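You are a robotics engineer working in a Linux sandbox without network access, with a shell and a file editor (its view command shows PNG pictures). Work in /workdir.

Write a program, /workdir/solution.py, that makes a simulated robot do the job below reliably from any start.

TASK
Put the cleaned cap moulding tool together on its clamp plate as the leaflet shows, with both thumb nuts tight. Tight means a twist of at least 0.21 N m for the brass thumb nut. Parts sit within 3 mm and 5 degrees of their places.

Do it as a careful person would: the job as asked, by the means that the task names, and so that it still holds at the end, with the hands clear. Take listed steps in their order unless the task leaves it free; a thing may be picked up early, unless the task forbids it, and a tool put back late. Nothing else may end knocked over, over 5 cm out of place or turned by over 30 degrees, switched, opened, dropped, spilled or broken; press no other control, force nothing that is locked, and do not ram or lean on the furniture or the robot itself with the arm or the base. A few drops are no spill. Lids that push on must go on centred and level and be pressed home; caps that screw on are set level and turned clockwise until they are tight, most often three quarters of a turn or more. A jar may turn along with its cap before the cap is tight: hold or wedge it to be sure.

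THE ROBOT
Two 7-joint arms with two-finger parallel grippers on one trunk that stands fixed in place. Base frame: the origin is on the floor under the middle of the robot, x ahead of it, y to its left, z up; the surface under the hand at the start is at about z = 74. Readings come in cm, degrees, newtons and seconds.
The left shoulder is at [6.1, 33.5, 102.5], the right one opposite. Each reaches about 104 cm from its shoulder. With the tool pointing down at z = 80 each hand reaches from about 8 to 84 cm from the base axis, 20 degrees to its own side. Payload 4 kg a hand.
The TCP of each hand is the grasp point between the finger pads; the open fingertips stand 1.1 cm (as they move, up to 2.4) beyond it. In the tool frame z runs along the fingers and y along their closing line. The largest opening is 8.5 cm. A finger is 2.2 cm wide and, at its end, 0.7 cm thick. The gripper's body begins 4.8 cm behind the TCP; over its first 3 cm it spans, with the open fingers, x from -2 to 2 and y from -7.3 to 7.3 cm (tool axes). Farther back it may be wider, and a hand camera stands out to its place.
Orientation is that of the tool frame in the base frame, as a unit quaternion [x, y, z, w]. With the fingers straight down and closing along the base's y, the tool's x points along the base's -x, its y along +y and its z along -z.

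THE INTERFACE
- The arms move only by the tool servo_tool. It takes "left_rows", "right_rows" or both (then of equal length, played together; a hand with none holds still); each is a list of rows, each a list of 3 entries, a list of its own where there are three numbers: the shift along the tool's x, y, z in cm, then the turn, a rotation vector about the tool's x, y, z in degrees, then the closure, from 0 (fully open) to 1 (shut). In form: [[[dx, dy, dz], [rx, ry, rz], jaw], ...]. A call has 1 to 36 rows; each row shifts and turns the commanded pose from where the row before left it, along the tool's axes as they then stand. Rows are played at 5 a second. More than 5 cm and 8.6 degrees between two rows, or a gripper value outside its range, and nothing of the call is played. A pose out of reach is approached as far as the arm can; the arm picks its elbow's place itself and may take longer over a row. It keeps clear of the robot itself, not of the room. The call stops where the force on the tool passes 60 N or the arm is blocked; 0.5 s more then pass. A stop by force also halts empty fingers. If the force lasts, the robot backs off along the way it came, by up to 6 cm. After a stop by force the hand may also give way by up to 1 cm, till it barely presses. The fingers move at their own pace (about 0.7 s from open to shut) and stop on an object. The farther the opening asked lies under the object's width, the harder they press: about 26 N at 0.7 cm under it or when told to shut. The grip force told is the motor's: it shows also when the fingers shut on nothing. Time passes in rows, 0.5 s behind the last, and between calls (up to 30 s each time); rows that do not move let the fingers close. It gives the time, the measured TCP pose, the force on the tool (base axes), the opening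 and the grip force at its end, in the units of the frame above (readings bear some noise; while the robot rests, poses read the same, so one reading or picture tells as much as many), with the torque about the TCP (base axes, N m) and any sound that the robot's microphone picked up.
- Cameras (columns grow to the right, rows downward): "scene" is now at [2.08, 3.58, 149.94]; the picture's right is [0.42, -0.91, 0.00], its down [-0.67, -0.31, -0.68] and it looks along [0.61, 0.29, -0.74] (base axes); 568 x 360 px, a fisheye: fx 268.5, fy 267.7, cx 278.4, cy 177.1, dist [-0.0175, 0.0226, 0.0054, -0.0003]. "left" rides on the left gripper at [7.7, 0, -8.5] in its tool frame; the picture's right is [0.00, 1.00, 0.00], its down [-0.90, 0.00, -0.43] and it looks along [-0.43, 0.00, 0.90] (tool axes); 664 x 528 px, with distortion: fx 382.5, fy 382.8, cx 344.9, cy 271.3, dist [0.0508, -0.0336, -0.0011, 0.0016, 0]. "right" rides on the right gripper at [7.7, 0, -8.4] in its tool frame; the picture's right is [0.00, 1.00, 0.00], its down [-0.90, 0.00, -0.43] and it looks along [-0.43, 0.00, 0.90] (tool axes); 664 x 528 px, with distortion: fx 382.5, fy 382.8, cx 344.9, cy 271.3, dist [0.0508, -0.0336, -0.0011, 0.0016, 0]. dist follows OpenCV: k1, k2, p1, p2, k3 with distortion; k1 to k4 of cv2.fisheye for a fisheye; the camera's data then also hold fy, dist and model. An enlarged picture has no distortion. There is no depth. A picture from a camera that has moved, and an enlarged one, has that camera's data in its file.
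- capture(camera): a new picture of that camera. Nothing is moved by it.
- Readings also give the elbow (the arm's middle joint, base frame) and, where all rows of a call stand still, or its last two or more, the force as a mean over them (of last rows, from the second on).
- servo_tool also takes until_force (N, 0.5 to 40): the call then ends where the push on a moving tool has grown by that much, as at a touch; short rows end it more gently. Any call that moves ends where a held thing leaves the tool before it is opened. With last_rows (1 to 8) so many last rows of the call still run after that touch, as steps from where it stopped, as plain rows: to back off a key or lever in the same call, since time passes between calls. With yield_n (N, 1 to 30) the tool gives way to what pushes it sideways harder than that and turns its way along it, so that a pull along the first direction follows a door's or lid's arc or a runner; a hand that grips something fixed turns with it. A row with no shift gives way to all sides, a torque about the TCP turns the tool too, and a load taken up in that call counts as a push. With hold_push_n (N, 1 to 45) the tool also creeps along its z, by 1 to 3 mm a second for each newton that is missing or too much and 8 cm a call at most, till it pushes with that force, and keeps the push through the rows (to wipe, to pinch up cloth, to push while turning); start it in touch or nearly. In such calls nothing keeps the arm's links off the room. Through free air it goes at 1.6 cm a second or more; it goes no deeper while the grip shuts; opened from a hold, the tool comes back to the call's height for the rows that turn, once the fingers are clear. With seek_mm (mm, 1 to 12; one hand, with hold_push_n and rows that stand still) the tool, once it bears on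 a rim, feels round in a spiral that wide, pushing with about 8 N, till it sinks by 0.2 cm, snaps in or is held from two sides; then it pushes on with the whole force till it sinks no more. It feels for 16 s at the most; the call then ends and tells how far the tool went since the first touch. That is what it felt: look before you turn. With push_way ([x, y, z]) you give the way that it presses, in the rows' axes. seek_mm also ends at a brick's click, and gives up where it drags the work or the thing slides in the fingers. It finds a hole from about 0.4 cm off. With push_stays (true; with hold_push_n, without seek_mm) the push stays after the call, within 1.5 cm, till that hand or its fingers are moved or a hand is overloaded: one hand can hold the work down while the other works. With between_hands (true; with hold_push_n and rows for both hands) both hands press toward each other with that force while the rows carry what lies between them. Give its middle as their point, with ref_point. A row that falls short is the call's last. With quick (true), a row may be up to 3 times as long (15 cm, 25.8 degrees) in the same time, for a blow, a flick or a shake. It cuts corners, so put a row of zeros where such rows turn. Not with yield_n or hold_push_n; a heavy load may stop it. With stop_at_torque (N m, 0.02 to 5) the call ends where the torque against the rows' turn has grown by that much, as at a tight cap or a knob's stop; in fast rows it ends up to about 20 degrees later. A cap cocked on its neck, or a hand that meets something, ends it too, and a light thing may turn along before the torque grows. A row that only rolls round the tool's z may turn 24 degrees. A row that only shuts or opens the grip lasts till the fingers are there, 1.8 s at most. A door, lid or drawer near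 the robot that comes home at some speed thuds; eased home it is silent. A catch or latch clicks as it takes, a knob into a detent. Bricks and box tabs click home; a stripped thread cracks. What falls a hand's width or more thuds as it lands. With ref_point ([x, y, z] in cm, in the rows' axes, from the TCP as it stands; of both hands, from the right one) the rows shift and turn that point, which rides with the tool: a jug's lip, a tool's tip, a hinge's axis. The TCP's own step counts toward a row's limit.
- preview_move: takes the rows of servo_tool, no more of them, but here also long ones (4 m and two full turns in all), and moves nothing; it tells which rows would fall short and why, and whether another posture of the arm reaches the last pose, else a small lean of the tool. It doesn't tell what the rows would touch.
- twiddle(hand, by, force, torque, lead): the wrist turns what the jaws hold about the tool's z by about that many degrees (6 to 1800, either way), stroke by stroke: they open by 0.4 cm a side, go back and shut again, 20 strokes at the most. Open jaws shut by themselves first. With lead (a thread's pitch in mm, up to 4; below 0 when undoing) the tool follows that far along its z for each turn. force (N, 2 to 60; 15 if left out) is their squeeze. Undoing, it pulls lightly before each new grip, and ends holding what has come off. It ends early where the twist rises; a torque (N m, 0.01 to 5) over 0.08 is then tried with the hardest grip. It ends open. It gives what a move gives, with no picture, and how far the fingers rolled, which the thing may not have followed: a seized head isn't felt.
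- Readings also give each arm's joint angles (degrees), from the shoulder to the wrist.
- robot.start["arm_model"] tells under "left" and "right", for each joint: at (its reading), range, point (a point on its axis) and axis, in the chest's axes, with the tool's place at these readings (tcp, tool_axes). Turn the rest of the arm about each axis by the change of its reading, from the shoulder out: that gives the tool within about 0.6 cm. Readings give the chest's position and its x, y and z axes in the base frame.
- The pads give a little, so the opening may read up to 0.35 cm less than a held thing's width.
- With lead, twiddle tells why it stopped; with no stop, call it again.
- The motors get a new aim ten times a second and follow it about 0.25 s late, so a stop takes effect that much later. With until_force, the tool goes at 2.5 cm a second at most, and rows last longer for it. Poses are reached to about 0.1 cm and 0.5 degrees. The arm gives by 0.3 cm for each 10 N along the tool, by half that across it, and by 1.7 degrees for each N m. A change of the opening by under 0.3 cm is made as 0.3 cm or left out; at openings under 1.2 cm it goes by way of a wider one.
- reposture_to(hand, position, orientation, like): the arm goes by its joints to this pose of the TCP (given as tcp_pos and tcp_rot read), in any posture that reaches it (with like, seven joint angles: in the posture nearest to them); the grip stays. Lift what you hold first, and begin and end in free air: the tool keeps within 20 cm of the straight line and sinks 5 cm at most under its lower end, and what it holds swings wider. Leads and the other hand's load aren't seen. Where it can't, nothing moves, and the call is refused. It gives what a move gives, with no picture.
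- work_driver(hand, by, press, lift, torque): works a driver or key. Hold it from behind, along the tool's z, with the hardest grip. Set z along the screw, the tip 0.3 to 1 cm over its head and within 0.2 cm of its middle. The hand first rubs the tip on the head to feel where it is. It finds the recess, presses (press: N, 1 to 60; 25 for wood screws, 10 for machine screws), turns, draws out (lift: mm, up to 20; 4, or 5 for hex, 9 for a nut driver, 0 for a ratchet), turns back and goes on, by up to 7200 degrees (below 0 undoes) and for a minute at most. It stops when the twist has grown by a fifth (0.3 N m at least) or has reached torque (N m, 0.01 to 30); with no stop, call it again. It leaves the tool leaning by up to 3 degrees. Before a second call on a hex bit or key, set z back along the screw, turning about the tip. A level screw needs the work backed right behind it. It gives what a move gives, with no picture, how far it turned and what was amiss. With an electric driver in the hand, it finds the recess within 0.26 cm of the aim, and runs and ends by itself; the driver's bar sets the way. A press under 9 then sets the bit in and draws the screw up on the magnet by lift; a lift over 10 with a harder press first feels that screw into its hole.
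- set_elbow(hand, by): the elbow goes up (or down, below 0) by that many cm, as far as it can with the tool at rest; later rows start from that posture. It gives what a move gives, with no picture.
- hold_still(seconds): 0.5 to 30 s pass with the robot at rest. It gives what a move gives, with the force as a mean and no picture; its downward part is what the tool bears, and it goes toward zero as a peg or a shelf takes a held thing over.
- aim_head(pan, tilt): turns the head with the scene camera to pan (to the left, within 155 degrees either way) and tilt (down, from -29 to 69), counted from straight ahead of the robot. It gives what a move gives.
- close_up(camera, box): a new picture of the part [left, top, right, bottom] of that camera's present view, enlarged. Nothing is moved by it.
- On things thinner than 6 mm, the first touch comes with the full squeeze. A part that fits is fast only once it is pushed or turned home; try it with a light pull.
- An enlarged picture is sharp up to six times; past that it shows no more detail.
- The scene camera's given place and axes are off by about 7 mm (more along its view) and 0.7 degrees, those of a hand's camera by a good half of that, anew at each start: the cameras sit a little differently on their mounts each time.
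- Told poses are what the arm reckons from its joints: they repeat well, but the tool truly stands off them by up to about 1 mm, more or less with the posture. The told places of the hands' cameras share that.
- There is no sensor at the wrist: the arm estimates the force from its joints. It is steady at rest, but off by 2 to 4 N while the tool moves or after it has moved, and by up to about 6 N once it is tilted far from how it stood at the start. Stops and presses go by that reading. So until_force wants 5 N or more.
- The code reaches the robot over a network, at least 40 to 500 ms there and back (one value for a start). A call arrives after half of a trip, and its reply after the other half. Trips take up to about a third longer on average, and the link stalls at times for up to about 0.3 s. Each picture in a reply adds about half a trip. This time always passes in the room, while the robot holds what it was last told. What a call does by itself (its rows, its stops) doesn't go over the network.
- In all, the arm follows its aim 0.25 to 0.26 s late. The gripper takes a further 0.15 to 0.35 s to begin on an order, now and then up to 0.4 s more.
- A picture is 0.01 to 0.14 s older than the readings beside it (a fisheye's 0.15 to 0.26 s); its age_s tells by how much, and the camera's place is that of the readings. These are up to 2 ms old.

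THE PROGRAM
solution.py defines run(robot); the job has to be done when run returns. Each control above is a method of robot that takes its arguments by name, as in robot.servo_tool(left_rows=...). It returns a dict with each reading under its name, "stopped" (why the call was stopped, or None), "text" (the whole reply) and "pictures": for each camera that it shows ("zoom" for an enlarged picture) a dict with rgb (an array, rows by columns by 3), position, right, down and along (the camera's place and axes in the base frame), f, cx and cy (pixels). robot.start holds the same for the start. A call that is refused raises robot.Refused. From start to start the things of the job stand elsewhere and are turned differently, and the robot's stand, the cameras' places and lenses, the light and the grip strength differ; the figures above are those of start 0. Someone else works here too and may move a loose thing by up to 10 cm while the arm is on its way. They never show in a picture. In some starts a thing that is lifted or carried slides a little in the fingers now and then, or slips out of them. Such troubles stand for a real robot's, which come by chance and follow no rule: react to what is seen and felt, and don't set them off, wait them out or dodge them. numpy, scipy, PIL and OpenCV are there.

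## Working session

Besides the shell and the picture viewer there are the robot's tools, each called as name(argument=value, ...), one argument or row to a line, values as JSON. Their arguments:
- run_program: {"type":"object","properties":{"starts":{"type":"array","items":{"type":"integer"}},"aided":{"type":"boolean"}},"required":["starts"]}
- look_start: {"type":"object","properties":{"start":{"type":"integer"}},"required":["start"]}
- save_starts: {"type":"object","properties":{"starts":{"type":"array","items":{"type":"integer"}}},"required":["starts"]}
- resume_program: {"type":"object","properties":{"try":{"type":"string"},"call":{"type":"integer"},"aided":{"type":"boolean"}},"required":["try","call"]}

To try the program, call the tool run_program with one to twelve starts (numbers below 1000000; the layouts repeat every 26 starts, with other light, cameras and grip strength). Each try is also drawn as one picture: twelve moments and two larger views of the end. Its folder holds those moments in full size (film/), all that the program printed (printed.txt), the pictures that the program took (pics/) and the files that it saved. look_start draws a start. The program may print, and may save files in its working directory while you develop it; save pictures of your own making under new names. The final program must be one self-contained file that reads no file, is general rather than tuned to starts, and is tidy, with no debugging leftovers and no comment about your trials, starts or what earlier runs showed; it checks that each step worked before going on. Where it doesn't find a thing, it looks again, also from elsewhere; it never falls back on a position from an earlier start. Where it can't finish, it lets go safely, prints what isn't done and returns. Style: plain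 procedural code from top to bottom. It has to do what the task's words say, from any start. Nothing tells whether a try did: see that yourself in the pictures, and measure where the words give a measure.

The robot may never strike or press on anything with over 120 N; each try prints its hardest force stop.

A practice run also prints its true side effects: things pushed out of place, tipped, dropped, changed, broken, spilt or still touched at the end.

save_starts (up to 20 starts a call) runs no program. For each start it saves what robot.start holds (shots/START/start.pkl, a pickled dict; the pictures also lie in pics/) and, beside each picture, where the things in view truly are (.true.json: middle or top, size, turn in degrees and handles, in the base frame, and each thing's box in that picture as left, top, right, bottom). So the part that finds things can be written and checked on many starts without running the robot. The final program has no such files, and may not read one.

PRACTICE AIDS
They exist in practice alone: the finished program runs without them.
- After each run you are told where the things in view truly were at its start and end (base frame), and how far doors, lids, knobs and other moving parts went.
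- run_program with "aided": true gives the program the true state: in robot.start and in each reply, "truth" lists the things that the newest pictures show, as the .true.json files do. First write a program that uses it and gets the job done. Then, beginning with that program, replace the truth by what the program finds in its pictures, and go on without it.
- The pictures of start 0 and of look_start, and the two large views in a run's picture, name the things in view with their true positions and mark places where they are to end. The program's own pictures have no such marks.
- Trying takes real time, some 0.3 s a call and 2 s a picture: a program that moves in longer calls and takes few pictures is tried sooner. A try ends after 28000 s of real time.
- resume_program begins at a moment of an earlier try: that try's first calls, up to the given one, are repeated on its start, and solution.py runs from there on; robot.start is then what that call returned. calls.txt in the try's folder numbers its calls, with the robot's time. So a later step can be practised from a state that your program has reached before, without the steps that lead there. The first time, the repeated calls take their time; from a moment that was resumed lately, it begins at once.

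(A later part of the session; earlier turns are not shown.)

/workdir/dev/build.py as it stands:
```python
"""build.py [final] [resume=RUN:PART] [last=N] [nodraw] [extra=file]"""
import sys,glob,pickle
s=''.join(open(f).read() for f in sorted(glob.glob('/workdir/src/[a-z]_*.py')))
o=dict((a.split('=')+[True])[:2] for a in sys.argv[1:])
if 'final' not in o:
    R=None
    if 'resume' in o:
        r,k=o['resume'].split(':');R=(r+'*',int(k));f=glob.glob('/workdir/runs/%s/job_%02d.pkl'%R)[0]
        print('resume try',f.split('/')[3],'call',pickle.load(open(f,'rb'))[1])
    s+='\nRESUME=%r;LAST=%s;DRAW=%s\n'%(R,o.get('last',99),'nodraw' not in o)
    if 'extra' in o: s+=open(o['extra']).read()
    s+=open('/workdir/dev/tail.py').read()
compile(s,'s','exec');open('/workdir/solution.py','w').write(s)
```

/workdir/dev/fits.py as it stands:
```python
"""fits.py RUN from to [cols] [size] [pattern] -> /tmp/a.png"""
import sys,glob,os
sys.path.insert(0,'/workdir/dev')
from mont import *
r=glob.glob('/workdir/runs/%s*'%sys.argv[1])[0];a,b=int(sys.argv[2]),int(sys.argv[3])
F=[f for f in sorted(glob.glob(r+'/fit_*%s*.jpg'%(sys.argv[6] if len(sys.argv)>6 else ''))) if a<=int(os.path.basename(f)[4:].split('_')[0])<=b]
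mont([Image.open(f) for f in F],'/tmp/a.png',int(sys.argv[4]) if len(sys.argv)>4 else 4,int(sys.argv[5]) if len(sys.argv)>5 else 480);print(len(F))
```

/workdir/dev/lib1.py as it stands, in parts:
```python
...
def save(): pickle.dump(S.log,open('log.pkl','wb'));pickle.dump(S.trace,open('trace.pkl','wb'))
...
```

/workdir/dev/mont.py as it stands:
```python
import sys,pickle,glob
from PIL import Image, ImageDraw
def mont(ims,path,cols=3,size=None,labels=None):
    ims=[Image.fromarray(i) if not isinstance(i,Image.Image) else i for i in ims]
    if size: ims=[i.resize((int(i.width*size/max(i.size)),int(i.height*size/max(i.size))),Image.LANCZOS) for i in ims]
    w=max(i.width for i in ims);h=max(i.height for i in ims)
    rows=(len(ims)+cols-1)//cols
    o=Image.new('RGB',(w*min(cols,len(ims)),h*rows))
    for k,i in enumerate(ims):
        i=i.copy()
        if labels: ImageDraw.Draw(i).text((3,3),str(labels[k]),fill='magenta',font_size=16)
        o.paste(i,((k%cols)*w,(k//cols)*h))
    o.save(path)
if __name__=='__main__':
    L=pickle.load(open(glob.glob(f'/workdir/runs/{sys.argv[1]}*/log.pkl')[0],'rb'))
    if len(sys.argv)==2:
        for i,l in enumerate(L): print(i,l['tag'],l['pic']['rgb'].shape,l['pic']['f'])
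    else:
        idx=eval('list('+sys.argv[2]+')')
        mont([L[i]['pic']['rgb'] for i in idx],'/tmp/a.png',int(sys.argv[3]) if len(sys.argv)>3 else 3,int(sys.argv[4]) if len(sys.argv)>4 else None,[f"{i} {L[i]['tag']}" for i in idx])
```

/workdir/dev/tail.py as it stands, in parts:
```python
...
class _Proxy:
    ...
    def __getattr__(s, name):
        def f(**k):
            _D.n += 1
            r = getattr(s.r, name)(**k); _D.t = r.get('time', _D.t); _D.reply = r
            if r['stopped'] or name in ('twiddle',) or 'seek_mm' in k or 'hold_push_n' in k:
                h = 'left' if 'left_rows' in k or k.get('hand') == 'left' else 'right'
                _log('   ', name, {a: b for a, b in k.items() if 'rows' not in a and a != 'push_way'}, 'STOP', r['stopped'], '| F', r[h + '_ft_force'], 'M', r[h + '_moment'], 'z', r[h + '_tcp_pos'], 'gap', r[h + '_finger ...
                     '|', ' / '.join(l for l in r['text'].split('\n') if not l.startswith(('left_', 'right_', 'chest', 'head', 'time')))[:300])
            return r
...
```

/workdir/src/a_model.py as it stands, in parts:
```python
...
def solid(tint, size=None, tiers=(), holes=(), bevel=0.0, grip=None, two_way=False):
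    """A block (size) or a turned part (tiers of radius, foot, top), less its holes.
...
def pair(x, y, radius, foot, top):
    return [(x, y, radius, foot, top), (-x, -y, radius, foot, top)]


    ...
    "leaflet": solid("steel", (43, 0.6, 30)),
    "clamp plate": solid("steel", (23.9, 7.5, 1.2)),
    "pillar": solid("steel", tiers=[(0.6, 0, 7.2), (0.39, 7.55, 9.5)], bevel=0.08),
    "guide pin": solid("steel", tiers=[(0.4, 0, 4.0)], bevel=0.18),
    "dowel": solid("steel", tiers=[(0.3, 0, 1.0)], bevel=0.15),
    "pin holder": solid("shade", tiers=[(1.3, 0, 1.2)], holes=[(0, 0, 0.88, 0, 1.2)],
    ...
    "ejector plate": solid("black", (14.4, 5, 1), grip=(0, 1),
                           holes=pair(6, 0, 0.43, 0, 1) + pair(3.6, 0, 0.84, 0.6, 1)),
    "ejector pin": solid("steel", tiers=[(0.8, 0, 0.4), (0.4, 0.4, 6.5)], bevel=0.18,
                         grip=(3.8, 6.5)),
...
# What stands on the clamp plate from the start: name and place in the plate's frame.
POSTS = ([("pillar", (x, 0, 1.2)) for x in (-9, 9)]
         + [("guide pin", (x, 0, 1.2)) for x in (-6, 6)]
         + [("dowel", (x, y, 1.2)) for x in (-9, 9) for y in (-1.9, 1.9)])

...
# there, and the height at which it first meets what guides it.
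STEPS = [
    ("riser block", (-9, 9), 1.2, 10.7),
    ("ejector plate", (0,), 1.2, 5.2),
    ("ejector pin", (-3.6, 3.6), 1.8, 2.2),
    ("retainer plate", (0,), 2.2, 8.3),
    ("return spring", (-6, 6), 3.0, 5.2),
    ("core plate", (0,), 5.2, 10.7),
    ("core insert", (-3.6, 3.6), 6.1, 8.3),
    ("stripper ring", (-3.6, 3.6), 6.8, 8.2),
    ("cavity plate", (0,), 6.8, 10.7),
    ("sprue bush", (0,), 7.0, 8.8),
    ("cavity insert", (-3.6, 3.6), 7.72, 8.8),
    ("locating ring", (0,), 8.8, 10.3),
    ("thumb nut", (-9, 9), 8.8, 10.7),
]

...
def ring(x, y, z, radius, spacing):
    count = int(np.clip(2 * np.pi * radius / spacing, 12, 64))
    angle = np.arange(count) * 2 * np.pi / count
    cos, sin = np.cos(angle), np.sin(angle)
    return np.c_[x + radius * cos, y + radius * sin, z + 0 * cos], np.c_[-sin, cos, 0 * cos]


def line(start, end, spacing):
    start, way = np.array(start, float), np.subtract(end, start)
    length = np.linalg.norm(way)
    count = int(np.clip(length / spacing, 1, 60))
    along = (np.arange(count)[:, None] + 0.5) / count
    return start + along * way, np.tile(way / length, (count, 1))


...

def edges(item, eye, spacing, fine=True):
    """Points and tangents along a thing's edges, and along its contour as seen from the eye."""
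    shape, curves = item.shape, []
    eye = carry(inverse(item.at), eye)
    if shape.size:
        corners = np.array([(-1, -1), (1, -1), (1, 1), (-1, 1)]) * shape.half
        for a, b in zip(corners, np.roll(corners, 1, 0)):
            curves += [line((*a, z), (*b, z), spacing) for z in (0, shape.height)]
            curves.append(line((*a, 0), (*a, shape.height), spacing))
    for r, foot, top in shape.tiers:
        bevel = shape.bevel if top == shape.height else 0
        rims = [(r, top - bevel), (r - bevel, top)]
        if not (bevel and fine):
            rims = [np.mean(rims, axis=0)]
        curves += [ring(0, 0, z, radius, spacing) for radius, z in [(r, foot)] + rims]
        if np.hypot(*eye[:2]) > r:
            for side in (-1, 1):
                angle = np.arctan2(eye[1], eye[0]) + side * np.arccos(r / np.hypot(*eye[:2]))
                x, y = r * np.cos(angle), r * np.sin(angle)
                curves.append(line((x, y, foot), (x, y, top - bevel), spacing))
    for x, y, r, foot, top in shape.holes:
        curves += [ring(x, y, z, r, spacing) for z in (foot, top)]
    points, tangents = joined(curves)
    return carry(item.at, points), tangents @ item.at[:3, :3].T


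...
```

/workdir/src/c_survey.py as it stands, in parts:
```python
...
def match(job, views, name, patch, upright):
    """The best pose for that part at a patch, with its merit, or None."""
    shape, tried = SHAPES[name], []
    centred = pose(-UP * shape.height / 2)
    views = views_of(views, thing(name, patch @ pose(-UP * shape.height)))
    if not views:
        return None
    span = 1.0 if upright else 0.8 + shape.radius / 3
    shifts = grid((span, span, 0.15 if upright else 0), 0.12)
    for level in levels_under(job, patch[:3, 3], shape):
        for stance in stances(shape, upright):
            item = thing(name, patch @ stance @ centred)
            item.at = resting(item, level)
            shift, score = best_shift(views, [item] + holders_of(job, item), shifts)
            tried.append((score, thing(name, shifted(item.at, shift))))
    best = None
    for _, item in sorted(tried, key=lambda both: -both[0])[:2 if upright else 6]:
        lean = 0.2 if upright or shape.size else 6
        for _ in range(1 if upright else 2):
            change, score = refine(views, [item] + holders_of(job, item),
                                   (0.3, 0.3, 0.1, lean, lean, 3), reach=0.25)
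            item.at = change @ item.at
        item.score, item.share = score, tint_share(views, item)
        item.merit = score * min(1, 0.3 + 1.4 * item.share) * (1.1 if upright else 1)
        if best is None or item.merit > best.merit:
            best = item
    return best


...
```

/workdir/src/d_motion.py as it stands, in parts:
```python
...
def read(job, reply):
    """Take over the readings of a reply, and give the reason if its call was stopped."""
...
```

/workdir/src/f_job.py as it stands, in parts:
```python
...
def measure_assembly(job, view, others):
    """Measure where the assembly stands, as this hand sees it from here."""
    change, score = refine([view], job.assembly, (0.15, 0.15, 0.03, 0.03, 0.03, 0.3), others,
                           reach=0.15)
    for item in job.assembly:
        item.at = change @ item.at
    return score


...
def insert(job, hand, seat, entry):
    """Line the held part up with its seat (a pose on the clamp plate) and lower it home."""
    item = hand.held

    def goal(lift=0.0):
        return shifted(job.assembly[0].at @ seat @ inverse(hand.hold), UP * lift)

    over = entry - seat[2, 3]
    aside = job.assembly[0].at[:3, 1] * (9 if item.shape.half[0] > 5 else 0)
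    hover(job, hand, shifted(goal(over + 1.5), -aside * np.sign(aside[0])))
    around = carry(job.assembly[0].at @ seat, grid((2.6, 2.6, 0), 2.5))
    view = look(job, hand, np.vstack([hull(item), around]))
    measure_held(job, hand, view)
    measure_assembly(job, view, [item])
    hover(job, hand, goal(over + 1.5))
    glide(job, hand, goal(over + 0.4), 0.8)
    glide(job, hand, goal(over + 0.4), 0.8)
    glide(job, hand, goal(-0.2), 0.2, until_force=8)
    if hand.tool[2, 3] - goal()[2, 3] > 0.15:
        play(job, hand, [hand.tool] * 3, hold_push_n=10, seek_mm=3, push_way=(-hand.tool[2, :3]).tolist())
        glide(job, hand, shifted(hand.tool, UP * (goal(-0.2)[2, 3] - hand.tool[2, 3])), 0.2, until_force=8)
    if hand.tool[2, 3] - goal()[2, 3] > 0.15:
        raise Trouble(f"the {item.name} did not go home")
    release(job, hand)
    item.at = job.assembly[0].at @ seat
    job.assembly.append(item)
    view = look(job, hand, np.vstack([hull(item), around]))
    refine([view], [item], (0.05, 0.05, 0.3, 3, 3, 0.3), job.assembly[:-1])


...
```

View /tmp/a.png

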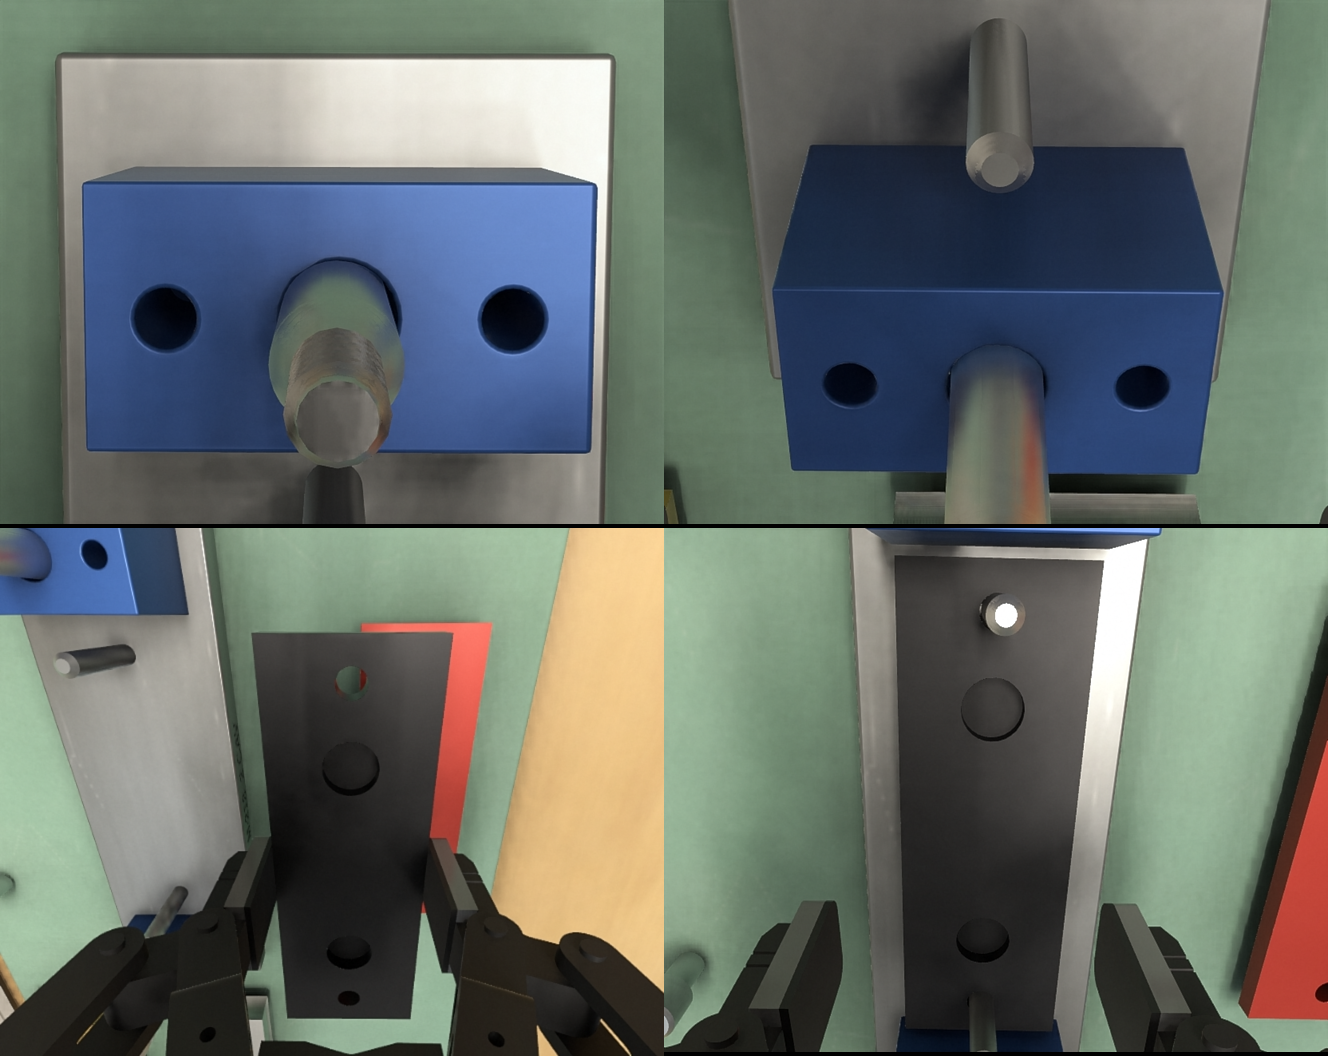

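```bash
cd /workdir; python - <<'E'
p='/workdir/src/a_model.py';s=open(p).read()
def rep(a,b):
    global s
    assert a in s,a
    s=s.replace(a,b)
rep('solid("steel", (23.9, 7.5, 1.2))','solid("steel", (24, 7.6, 1.4), bevel=0.1)')
rep('[(0.6, 0, 7.2), (0.39, 7.55, 9.5)]','[(0.6, 0, 7.0), (0.39, 7.35, 9.3)]')
rep('[(0.4, 0, 4.0)], bevel=0.18','[(0.4, 0, 3.8)], bevel=0.18')
rep('[(0.3, 0, 1.0)], bevel=0.15','[(0.3, 0, 0.8)], bevel=0.15')
rep('pair(3.6, 0, 0.84, 0.6, 1)','pair(3.6, 0, 0.84, 0.5, 1)')
rep('[(0.8, 0, 0.4), (0.4, 0.4, 6.5)]','[(0.8, 0, 0.48), (0.4, 0.48, 6.5)]')
rep('(x, 0, 1.2)) for x in (-9, 9)]','(x, 0, 1.4)) for x in (-9, 9)]');rep('(x, 0, 1.2)) for x in (-6','(x, 0, 1.4)) for x in (-6');rep('(x, y, 1.2))','(x, y, 1.4))')
a=s.index('STEPS = [');b=s.index(']\n',a)
s=s[:a]+'''STEPS = [
    ("riser block", (-9, 9), 1.4, 10.7),
    ("ejector plate", (0,), 1.4, 5.2),
    ("ejector pin", (-3.6, 3.6), 1.9, 2.4),
    ("retainer plate", (0,), 2.4, 8.4),
    ("return spring", (-6, 6), 3.2, 5.2),
    ("core plate", (0,), 5.4, 10.7),
    ("core insert", (-3.6, 3.6), 6.3, 8.4),
    ("stripper ring", (-3.6, 3.6), 7.0, 8.4),
    ("cavity plate", (0,), 7.0, 10.7),
    ("sprue bush", (0,), 7.2, 9.0),
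    ("cavity insert", (-3.6, 3.6), 7.92, 9.0),
    ("locating ring", (0,), 9.0, 10.5),
    ("thumb nut", (-9, 9), 9.0, 10.7),
'''+s[b:]
rep('''        corners = np.array([(-1, -1), (1, -1), (1, 1), (-1, 1)]) * shape.half
        for a, b in zip(corners, np.roll(corners, 1, 0)):
            curves += [line((*a, z), (*b, z), spacing) for z in (0, shape.height)]
            curves.append(line((*a, 0), (*a, shape.height), spacing))
    for r, foot, top in shape.tiers:
        bevel = shape.bevel if top == shape.height else 0
        rims = [(r, top - bevel), (r - bevel, top)]
        if not (bevel and fine):
            rims = [np.mean(rims, axis=0)]
        curves += [ring(0, 0, z, radius, spacing) for radius, z in [(r, foot)] + rims]
''','''        signs = np.array([(-1, -1), (1, -1), (1, 1), (-1, 1)])
        for inset, z in rims(0, shape.height, shape.bevel, fine):
            corners = signs * (shape.half - inset)
            curves += [line((*a, z), (*b, z), spacing) for a, b in zip(corners, np.roll(corners, 1, 0))]
        curves += [line((*a, 0), (*a, shape.height - shape.bevel), spacing) for a in signs * shape.half]
    for r, foot, top in shape.tiers:
        bevel = shape.bevel if top == shape.height else 0
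        curves += [ring(0, 0, z, r - inset, spacing) for inset, z in rims(foot, top, bevel, fine)]
''')
rep('''def edges(''','''def rims(foot, top, bevel, fine):
    """Inset and height of the edges around a side. From afar a bevel shows as one edge."""
    if bevel and fine:
        return [(0, foot), (0, top - bevel), (bevel, top)]
    return [(0, foot), (bevel / 2, top - bevel / 2)]


def edges(''')
open(p,'w').write(s)
p='/workdir/src/c_survey.py';s=open(p).read()
rep("lean = 0.2 if upright or shape.size else 6","lean = 0.002 if upright or shape.size else 6")
open(p,'w').write(s)
p='/workdir/src/f_job.py';s=open(p).read()
rep('''    if hand.tool[2, 3] - goal()[2, 3] > 0.15:
        play''','''    if hand.tool[2, 3] - goal()[2, 3] > 0.25:
        play''')
rep("> 0.15:\n        raise","> 0.25:\n        raise")
rep("(0.15, 0.15, 0.03, 0.03, 0.03, 0.3)","(0.15, 0.15, 0.03, 0.005, 0.005, 0.3)")
open(p,'w').write(s)
p='/workdir/dev/tail.py';s=open(p).read()
rep("'STOP', r['stopped'],","'STOP', (r['stopped'] or '')[:90].replace('the force on the tool changed by as much as was asked; the comm','touch'),")
rep("('left_', 'right_', 'chest', 'head', 'time')","('left_', 'right_', 'chest', 'head', 'time', 'left joints', 'right joints', 'stopped in')")
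open(p,'w').write(s)
E
python dev/build.py last=18
```

```text
(no output)
```

run_program(
  starts=[0],
)

```text
start 0: the program ran to its end; ended at 621 s after 313 calls; force stops 0; side effects: none; picture: runs/010_start0/film.png
truly, at the start (base frame, cm): ejector plate middle [53.7, 28.5, 76.5], turned -90.0 degrees; retainer plate middle [52.2, 3.0, 76.4], turned -90.0 degrees; core plate middle [63.2, 28.5, 76.8], turned -90.0 degrees; cavity plate middle [73.0, 28.5, 77.0], turned -90.0 degrees; riser block middle [52.2, 15.8, 77.2], turned -90.0 degrees; ejector pin middle [74.0, -19.9, 78.4], turned -90.0 degrees; return spring middle [73.5, -6.0, 76.3], turned -150.0 degrees; core insert middle [69.3, -12.4, 76.2], turned -26.0 degrees; stripper ring middle [65.2, -26.2, 75.6], turned -91.0 degrees; cavity insert middle [55.7, -18.2, 76.2], turned 0.0 degrees; riser block middle [52.2, -9.8, 77.2], turned -90.0 degrees; ejector pin middle [74.0, -30.7, 78.4], turned -90.0 degrees; return spring middle [71.2, -25.8, 76.3], turned 161.0 degrees; core insert middle [69.8, -22.1, 76.2], turned 2.0 degrees; stripper ring middle [77.6, -24.0, 75.6], turned 26.0 degrees; cavity insert middle [82.4, -33.7, 75.0], turned -33.0 degrees
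truly, at the end (base frame, cm): ejector plate middle [64.2, 3.0, 77.1], turned -90.0 degrees; retainer plate middle [64.2, 3.0, 78.0], turned -90.0 degrees; core plate middle [64.2, 3.0, 81.4], turned -90.0 degrees; cavity plate middle [64.2, 3.0, 83.2], turned -90.0 degrees; riser block middle [64.2, 12.0, 78.6], turned -90.0 degrees; ejector pin middle [64.2, 6.6, 80.3], turned -90.0 degrees; core insert middle [64.2, 6.6, 82.5], turned -57.0 degrees; stripper ring middle [64.3, -0.5, 82.6], turned -121.0 degrees; cavity insert middle [55.7, -18.2, 76.2], turned 0.0 degrees; riser block middle [64.2, -6.0, 78.6], turned -90.0 degrees; ejector pin middle [64.2, -0.6, 80.4], turned -60.0 degrees; core insert middle [64.2, -0.6, 82.5], turned 2.0 degrees; stripper ring middle [64.2, 6.7, 82.6], turned 56.0 degrees; cavity insert middle [83.2, -21.8, 75.0], turned -50.0 degrees; sprue bush middle [64.2, 3.0, 84.0], turned -73.0 degrees; locating ring middle [60.4, -25.3, 75.7], turned -90.0 degrees
ERR Trouble('the cavity insert slipped out of the fingers')
```

```bash
cd /workdir/runs/010_start0; cut -c1-230 log.txt | grep -v "^  File\|^    [a-z~^]" | sed 's/  */ /g'
```

```text
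 36 58.5 survey repl(52,3)0.80 capl(73,29)0.86 ejpl(54,29)0.84 copl(63,29)0.84 ribl(52,-10)0.98 ribl(52,16)0.95 lori(60,-25)0.95 cain(82,-34)0.91 cain(56,-18)0.88 thnu(50,-17)0.94 thnu(45,-31)0.88 stri(65,-26)0.89 stri(78,-24)0
 36 58.5 == part 1 riser block -9.0 cpu 12
 36 58.5 PICK riser block [52.21 -9.77 77.11] lean 0 left cost 0.8 [90. 20.] -> [64.2 -5.7 80.9 90. 20. 0. ]
 39 74.6 fit locate riser block q0.86 d(tool) [-0. 0. 0.03] r [-0.02 0.04 0.07] px/cm 68
 44 83.9 gap 5.6 w 5.6 hold err [-0.03 0.01 0.01] elbow [ 34.69 17.4 129.01] J [29.6, 51.1, -8.9, 80.3, -15.4, 38.4, 67.0]
 46 87.2 fit measure_held riser block q0.84 d(tool) [-0.03 0. 0. ] r [ 0.05 0.18 -0. ] px/cm 74
 46 87.2 fit measure_assembly clamp plate q0.46 d(tool) [-0.04 -0. 0. ] r [ 0.01 -0. -0.03] px/cm 35
 51 104.2 release riser block in frame [-9.04 -0.03 1.41] F [-0.6 3.9 4.7] gap 5.6
 54 108.6 fit insert riser block q0.90 d(tool) [ 0.03 -0.02 0.02] r [-0.07 0.35 -0. ] px/cm 79
 54 108.6 == part 2 riser block 9.0 cpu 13
 54 108.6 PICK riser block [52.22 15.84 77.14] lean 0 left cost 0.6 [90.1 -0. ] -> [64.2 12.1 81.1 90. -0. 0. ]
 57 113.2 fit locate riser block q0.93 d(tool) [-0.02 -0.02 0.03] r [-0.01 0.01 0.03] px/cm 67
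 62 122.0 gap 5.6 w 5.6 hold err [ 0.03 -0.05 0.02] elbow [ 32.3 23.4 133.9] J [21.3, 41.7, 1.7, 95.8, -1.6, 42.7, 70.9]
 64 125.3 fit measure_held riser block q0.90 d(tool) [-0.06 0.11 -0. ] r [ 0.04 -0.15 -0. ] px/cm 56
 64 125.3 fit measure_assembly clamp plate q0.69 d(tool) [0. 0.05 0.01] r [ 0. -0. 0.05] px/cm 31
 69 141.8 release riser block in frame [9.01 0.03 1.46] F [-2.5 1.6 6.2] gap 5.6
 72 146.0 fit insert riser block q0.90 d(tool) [ 0.02 -0.02 -0. ] r [-0.03 0.08 -0.21] px/cm 71
 72 146.0 == part 3 ejector plate 0.0 cpu 13
 72 146.0 PICK ejector plate [53.71 28.53 76.46] lean 0 left cost 0.1 [90. 0.] -> [64.2 3.1 78.8 89.9 -0. 0. ]
 75 150.8 fit locate ejector plate q0.92 d(tool) [ 0.02 0.02 -0.02] r [-0. -0.04 -0.01] px/cm 31
 80 159.7 gap 5.0 w 5.0 hold err [-0.03 0.03 0.04] elbow [ 33.98 30.72 133.8 ] J [5.9, 41.9, 0.8, 99.1, -0.4, 38.9, 85.2]
 82 163.2 fit measure_held ejector plate q0.85 d(tool) [-0. -0.04 0.01] r [-0. -0.16 -0.02] px/cm 28
 82 163.2 fit measure_assembly clamp plate q0.69 d(tool) [ 0.05 -0.11 -0. ] r [-0. -0. -0.23] px/cm 18
 86 174.8 release ejector plate in frame [ 0.01 -0. 1.52] F [-1.4 0.3 1.7] gap 5.0
 89 179.4 fit insert ejector plate q0.87 d(tool) [-0.03 0.02 -0.14] r [-0.02 -0.19 0.1 ] px/cm 34
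 89 179.4 == part 4 ejector pin -3.6 cpu 14
 89 179.4 PICK ejector pin [ 74.02 -30.63 78.44] lean 0 right cost 0.5 [-120. 10.] -> [ 64.3 -0.7 83.9 -89.8 10. -0. ]
 93 190.6 fit locate ejector pin q0.72 d(tool) [ 0.02 -0.02 -0. ] r [-0.04 0.04 -0.01] px/cm 83
 98 199.4 gap 0.8 w 0.8 hold err [-0.04 -0.06 0.03] elbow [ 42.01 -39.91 123.08] J [-10.0, 61.0, -20.7, 51.3, 10.1, 64.8, 56.6]
 100 204.0 fit measure_held ejector pin q0.60 d(tool) [-0.06 0.04 0. ] r [-0.51 -0.46 -0.09] px/cm 73
 100 204.0 fit measure_assembly clamp plate q0.75 d(tool) [-0.01 -0.06 -0.09] r [-0.04 0. 0.24] px/cm 48
 104 211.4 release ejector pin in frame [-3.56 0.05 1.89] F [ 1. -1. 3.4] gap 0.8
 107 215.1 fit insert ejector pin q0.74 d(tool) [ 0.02 -0.07 -0.01] r [-0.13 -0.05 -0.02] px/cm 85
 107 215.1 == part 5 ejector pin 3.6 cpu 15
 107 215.1 PICK ejector pin [ 74.01 -19.85 78.41] lean 0 right cost 0.3 [-120. 10.] -> [ 64.1 6.5 84. -120.1 10. -0. ]
 110 219.8 fit locate ejector pin q0.65 d(tool) [ 0.01 0.01 -0.01] r [-0.09 0.11 -0.02] px/cm 84
 115 228.7 gap 0.8 w 0.8 hold err [-0.06 -0.04 0.03] elbow [ 42.9 -33.31 122.59] J [0.3, 61.7, -19.6, 49.5, 10.5, 64.4, 46.8]
 117 232.7 fit measure_held ejector pin q0.70 d(tool) [-0.09 0.02 0.01] r [-0.21 -0.05 -0.04] px/cm 72
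 117 232.7 fit measure_assembly clamp plate q0.77 d(tool) [ 0. -0. -0.02] r [ 0.04 -0. -0.21] px/cm 44
 121 240.0 release ejector pin in frame [ 3.54 -0.02 1.88] F [-2.1 -1.5 2.8] gap 0.8
 124 243.6 fit insert ejector pin q0.80 d(tool) [0.01 0.01 0.01] r [-0.05 -0.11 -0.01] px/cm 84
 124 243.6 == part 6 retainer plate 0.0 cpu 16
 124 243.6 PICK retainer plate [52.21 3.04 76.35] lean 0 left cost 0.2 [90. -0.] -> [64.2 3. 79.9 90.1 -0. 0. ]
 128 253.8 fit locate retainer plate q0.92 d(tool) [-0.01 0.02 -0.03] r [-0. -0.02 -0. ] px/cm 31
 133 262.3 gap 5.0 w 5.0 hold err [0.04 0.02 0.05] elbow [ 33. 16.4 130.11] J [32.6, 48.9, -0.2, 82.7, 0.0, 48.8, 57.3]
 135 265.0 fit measure_held retainer plate q0.88 d(tool) [-0.05 -0.03 -0.03] r [ 0.01 -0.04 -0.01] px/cm 28
 135 265.0 fit measure_assembly clamp plate q0.66 d(tool) [-0.04 -0.03 0.01] r [-0. -0. 0.] px/cm 16
 139 278.2 release retainer plate in frame [0.03 0.02 2.46] F [-0.3 0.7 5. ] gap 5.0
 142 282.5 fit insert retainer plate q0.89 d(tool) [-0. 0.05 -0.03] r [ 0.22 -0.27 -0.04] px/cm 34
 142 282.5 == part 7 return spring -6.0 cpu 17
 142 282.5 PICK return spring [ 71.22 -25.74 76.22] lean 0 right cost 1.0 [-90. 0.] -> [ 64.3 -2.9 81.6 -89.9 0. -0. ]
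 146 293.0 fit locate return spring q0.54 d(tool) [0.01 0.02 0.01] r [-0.01 0. -0. ] px/cm 100
 151 301.6 gap 1.48 w 1.54 hold err [-0.05 -0.03 0. ] elbow [ 43.4 -34.41 121.6 ] J [-1.2, 63.2, -19.8, 52.8, 19.1, 66.4, 74.3]
 153 305.9 fit measure_held return spring q0.39 d(tool) [-0.02 -0.02 0.01] r [ 0.12 -1.64 0. ] px/cm 74
 153 305.9 fit measure_assembly clamp plate q0.64 d(tool) [-0.07 -0.06 -0.04] r [-0. -0. 0.04] px/cm 47
 157 313.8 servo_tool {'until_force': 8} STOP stopped in row 7 (right hand): the force on the tool changed by as much as was asked; the | F [-0.4, 1.6, 1.6] M [-0.38, 0.14, 0.09] z [64.29, -3.02, 83.47] gap 1.48 | 
 158 317.6 servo_tool {'hold_push_n': 10, 'seek_mm': 3} STOP stopped in row 3 (right hand): it sank and bears again, or is held from two sides; the com | F [1.0, -0.2, 0.8] M [0.16, 0.05, 0.11] z [64.2, -3.0, 81.62] gap 1.48 
 159 318.7 release return spring in frame [-5.99 -0. 3.13] F [ 0.5 -0.5 2.9] gap 1.48
 162 322.5 fit insert return spring q0.63 d(tool) [-0.05 0.04 0.16] r [-0.59 -0.19 -0.02] px/cm 84
 162 322.5 == part 8 return spring 6.0 cpu 18
 162 322.5 PICK return spring [73.51 -5.95 76.2 ] lean 0 left cost 2.0 [150. 20.] -> [64.2 9.4 81.9 90.1 20. 0. ]
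 166 334.9 fit locate return spring q0.72 d(tool) [0.01 0.01 0.02] r [ 0. -0. 0.] px/cm 102
 171 345.0 gap 1.48 w 1.54 hold err [-0.08 0.05 -0.02] elbow [ 37.91 11.69 119.81] J [34.6, 65.4, 13.4, 47.9, -15.6, 48.2, 7.5]
 173 348.9 fit measure_held return spring q0.42 d(tool) [-0. -0.02 -0.01] r [ 0.04 -0.9 0.02] px/cm 94
 173 348.9 fit measure_assembly clamp plate q0.60 d(tool) [-0.05 -0. -0.01] r [-0.05 0. 0.13] px/cm 56
 177 356.6 servo_tool {'until_force': 8} STOP stopped in row 7 (left hand): the force on the tool changed by as much as was asked; the c | F [-1.6, -0.5, 1.1] M [0.4, -0.03, 0.09] z [64.24, 9.46, 83.72] gap 1.48 | 
 178 360.4 servo_tool {'hold_push_n': 10, 'seek_mm': 3} STOP stopped in row 3 (left hand): it sank and bears again, or is held from two sides; the comm | F [-1.0, 0.6, 2.0] M [0.08, -0.05, 0.18] z [64.16, 9.46, 81.85] gap 1.4
 179 361.4 release return spring in frame [6.09 0.06 3.14] F [-1.8 0.4 4.4] gap 1.48
 182 366.3 fit insert return spring q0.88 d(tool) [-0.15 -0.01 0.44] r [-0.01 -0.06 -0. ] px/cm 75
 182 366.3 == part 9 core plate 0.0 cpu 20
 182 366.3 PICK core plate [63.21 28.53 76.75] lean 0 left cost 0.1 [90. 0.] -> [64.2 3. 82.8 90. -0. 0. ]
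 185 371.1 fit locate core plate q0.87 d(tool) [-0.01 0.03 -0.02] r [-0. 0.01 -0.01] px/cm 22
 190 380.2 gap 5.6 w 5.6 hold err [ 0.05 -0.05 0.04] elbow [ 38.8 31.9 128.82] J [2.9, 51.3, -2.7, 77.5, 2.9, 51.3, 83.6]
 192 384.4 fit measure_held core plate q0.77 d(tool) [-0.03 0.03 -0.01] r [0.01 0.12 0.05] px/cm 29
 192 384.4 fit measure_assembly clamp plate q0.64 d(tool) [-0. -0.03 0.02] r [-0. 0. -0.04] px/cm 14
 196 396.7 release core plate in frame [ 0.02 -0.06 5.4 ] F [-1. -1.6 -2. ] gap 5.6
 199 400.7 fit insert core plate q0.85 d(tool) [ 0.02 -0.05 -0.05] r [0.14 0.1 0.01] px/cm 22
 199 400.7 == part 10 core insert -3.6 cpu 21
 199 400.7 PICK core insert [ 69.81 -22.04 76.3 ] lean 0 right cost 0.8 [-90. -0.] -> [ 64.2 -0.6 84.9 -90. 0. -0. ]
 203 411.2 fit locate core insert q0.73 d(tool) [-0.06 0.01 -0. ] r [-0.02 0.01 -0. ] px/cm 91
 208 419.8 gap 1.8 w 1.8 hold err [0.01 0.02 0.01] elbow [ 42.89 -31.79 122.59] J [2.8, 61.7, -17.3, 55.0, 16.7, 65.6, 71.7]
 210 423.7 fit measure_held core insert q0.66 d(tool) [-0. -0.01 0.02] r [-0.15 -0.38 -0. ] px/cm 81
 210 423.7 fit measure_assembly clamp plate q0.58 d(tool) [-0.05 0.04 -0.06] r [ 0. -0. 0.13] px/cm 49
 214 432.7 release core insert in frame [-3.63 0. 6.3 ] F [-1.2 1.6 6. ] gap 1.8
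 217 436.9 fit insert core insert q0.87 d(tool) [-0.01 -0.04 -0.01] r [-0.2 -0.03 -0. ] px/cm 85
 217 436.9 == part 11 core insert 3.6 cpu 22
 217 436.9 PICK core insert [ 69.31 -12.34 76.24] lean 0 right cost 0.8 [-89.7 10. ] -> [ 64.2 6.4 85.1 -120.1 10. -0. ]
 220 441.8 fit locate core insert q0.77 d(tool) [ 0.07 -0.01 0. ] r [-0. -0.01 -0. ] px/cm 93
 225 450.1 gap 1.8 w 1.8 hold err [0.02 0.06 0.05] elbow [ 43.19 -30.29 121.99] J [5.0, 62.7, -21.4, 54.8, 10.5, 61.9, 70.8]
 227 454.5 fit measure_held core insert q0.64 d(tool) [-0.02 -0.01 0. ] r [-0.27 -0.19 -0.05] px/cm 88
 227 454.5 fit measure_assembly clamp plate q0.68 d(tool) [ 0.01 -0.04 0.02] r [-0.01 -0. 0.06] px/cm 48
 231 463.2 release core insert in frame [ 3.57 -0.04 6.28] F [ 0.4 -1.4 3.3] gap 1.8
 234 466.9 fit insert core insert q0.79 d(tool) [ 0.03 -0.01 0.01] r [-0.12 -0.17 -0.02] px/cm 81
 234 466.9 == part 12 stripper ring -3.6 cpu 23
 234 466.9 PICK stripper ring [ 65.23 -26.15 75.68] lean 0 right cost 0.8 [-60.1 -0. ] -> [ 64.2 -0.6 84.8 -90.2 0. -0. ]
 237 473.0 fit locate stripper ring q0.66 d(tool) [-0.02 0.02 0.02] r [ 0. -0.01 -0. ] px/cm 106
 242 481.1 gap 2.68 w 2.7 hold err [ 0.07 -0.03 0.03] elbow [ 40.9 -36.51 125.81] J [-4.8, 56.7, -23.1, 70.8, 23.1, 56.9, 98.3]
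 244 485.2 fit measure_held stripper ring q0.62 d(tool) [-0.03 0.03 0.01] r [ 0.04 -0.64 0. ] px/cm 85
 244 485.2 fit measure_assembly clamp plate q0.54 d(tool) [-0.04 0.02 -0.02] r [-0. 0. -0.04] px/cm 53
 248 493.4 release stripper ring in frame [-3.61 -0.01 6.97] F [-0.4 -2.1 2.7] gap 2.68
 251 497.1 fit insert stripper ring q0.67 d(tool) [0.04 0.04 0.06] r [-2.02 4.34 -0.03] px/cm 83
 251 497.1 == part 13 stripper ring 3.6 cpu 25
 251 497.1 PICK stripper ring [ 77.59 -23.91 75.79] lean 0 right cost 1.1 [-150. 10.] -> [ 64.2 6.4 85. -120.1 10. -0. ]
 254 503.3 fit locate stripper ring q0.75 d(tool) [0.01 0. 0.04] r [-0. -0.02 -0. ] px/cm 85
 259 512.5 gap 2.68 w 2.7 hold err [ 0.04 -0.07 0.03] elbow [ 44. -31.79 120.41] J [2.7, 64.9, -7.4, 47.8, 2.9, 58.3, 23.5]
 261 516.9 fit measure_held stripper ring q0.60 d(tool) [-0.08 0.06 0.02] r [ 0.04 -0.55 0.01] px/cm 90
 261 516.9 fit measure_assembly clamp plate q0.63 d(tool) [ 0.03 -0.06 0.01] r [-0.03 0. 0.15] px/cm 50
 265 524.8 release stripper ring in frame [3.63 0.05 7.03] F [-1.4 0.5 4.1] gap 2.68
 268 528.6 fit insert stripper ring q0.75 d(tool) [ 0.01 -0.03 0.09] r [0.88 1.28 0.16] px/cm 80
 268 528.6 == part 14 cavity plate 0.0 cpu 26
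 268 528.6 PICK cavity plate [72.99 28.54 76.98] lean 0 left cost 0.4 [90. 0.] -> [64.2 3. 84.4 89.7 -0. 0. ]
 272 538.7 fit locate cavity plate q0.90 d(tool) [-0.02 0. -0.01] r [-0.01 0.05 -0.03] px/cm 22
 277 548.0 gap 5.6 w 5.6 hold err [ 0.06 -0.01 0.05] elbow [ 43.9 31.61 120.6 ] J [3.0, 64.5, -2.1, 46.9, 2.1, 68.8, 85.6]
 279 552.5 fit measure_held cavity plate q0.87 d(tool) [-0.07 0.02 0.01] r [-0.01 0.03 0.04] px/cm 30
 279 552.5 fit measure_assembly clamp plate q0.61 d(tool) [-0.03 0. 0. ] r [-0. 0. -0.26] px/cm 14
 283 563.5 release cavity plate in frame [ 0.02 -0.04 6.95] F [-2. 0.2 0.6] gap 5.6
 286 568.2 fit insert cavity plate q0.92 d(tool) [ 0.06 -0.02 0.04] r [-0.03 0.11 0.1 ] px/cm 22
 286 568.2 == part 15 sprue bush 0.0 cpu 28
 286 568.2 PICK sprue bush [74.88 9.45 76.88] lean 0 left cost 0.5 [150.1 10. ] -> [64.2 3.2 87.1 90. 10. 0. ]
 289 573.9 fit locate sprue bush q0.67 d(tool) [ 0.06 -0. 0.02] r [-0.01 -0.01 -0. ] px/cm 102
 294 582.3 gap 1.6 w 1.6 hold err [-0.02 0.05 0.01] elbow [ 41.7 20.58 120.98] J [20.1, 63.7, 7.2, 46.4, -10.5, 60.5, 17.0]
 296 585.6 fit measure_held sprue bush q0.62 d(tool) [ 0.03 -0.03 0.03] r [ 0.01 -0.6 0. ] px/cm 83
 296 585.6 fit measure_assembly clamp plate q0.75 d(tool) [-0.01 -0.02 0.01] r [ 0.01 0. -0.04] px/cm 47
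 300 594.3 release sprue bush in frame [-0.07 0.02 7.19] F [-1.9 0.8 4.7] gap 1.6
 303 598.5 fit insert sprue bush q0.81 d(tool) [0. 0.04 0.01] r [ 0.25 -0.08 0.05] px/cm 81
 303 598.5 == part 16 cavity insert -3.6 cpu 29
 303 598.5 PICK cavity insert [ 82.45 -33.62 75.03] lean 0 right cost 1.1 [-165. 20.] -> [ 64.2 -0.9 87. -90. 20. -0. ]
 307 609.1 fit locate cavity insert q0.86 d(tool) [ 0.03 -0.02 0.04] r [-0. -0. -0.] px/cm 75
 312 617.8 gap 3.4 w 3.4 hold err [ 0.08 -0.03 -0.03] elbow [ 43.71 -35.8 120.9 ] J [-3.5, 64.0, -0.7, 52.5, -8.2, 44.8, 22.8]
 313 620.3 servo_tool {} STOP stopped in row 9 (right hand): the held thing left the tool; the commanded pose is now the | F [-1.3, -1.4, -2.2] M [0.31, -0.22, 0.04] z [74.94, -20.59, 83.44] gap 0.0 | 
 313 620.3 Traceback (most recent call last):
 ~~~~^^^^^^^^^^^^^^^
<run_path>.Trouble: the cavity insert slipped out of the fingers

 313 620.3 end cpu 29
```

```bash
cd /workdir; python dev/fits.py 010 146 182 4 480; cp /tmp/a.png /tmp/b.png; python - <<'E'
import sys,glob;sys.path.insert(0,'/workdir/dev')
from mont import *
im=Image.open('/workdir/runs/010_start0/film.png');print(im.size);im.crop((0,600,1280,1000)).save('/tmp/a.png')
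E
```

```text
8
(1280, 1000)
```

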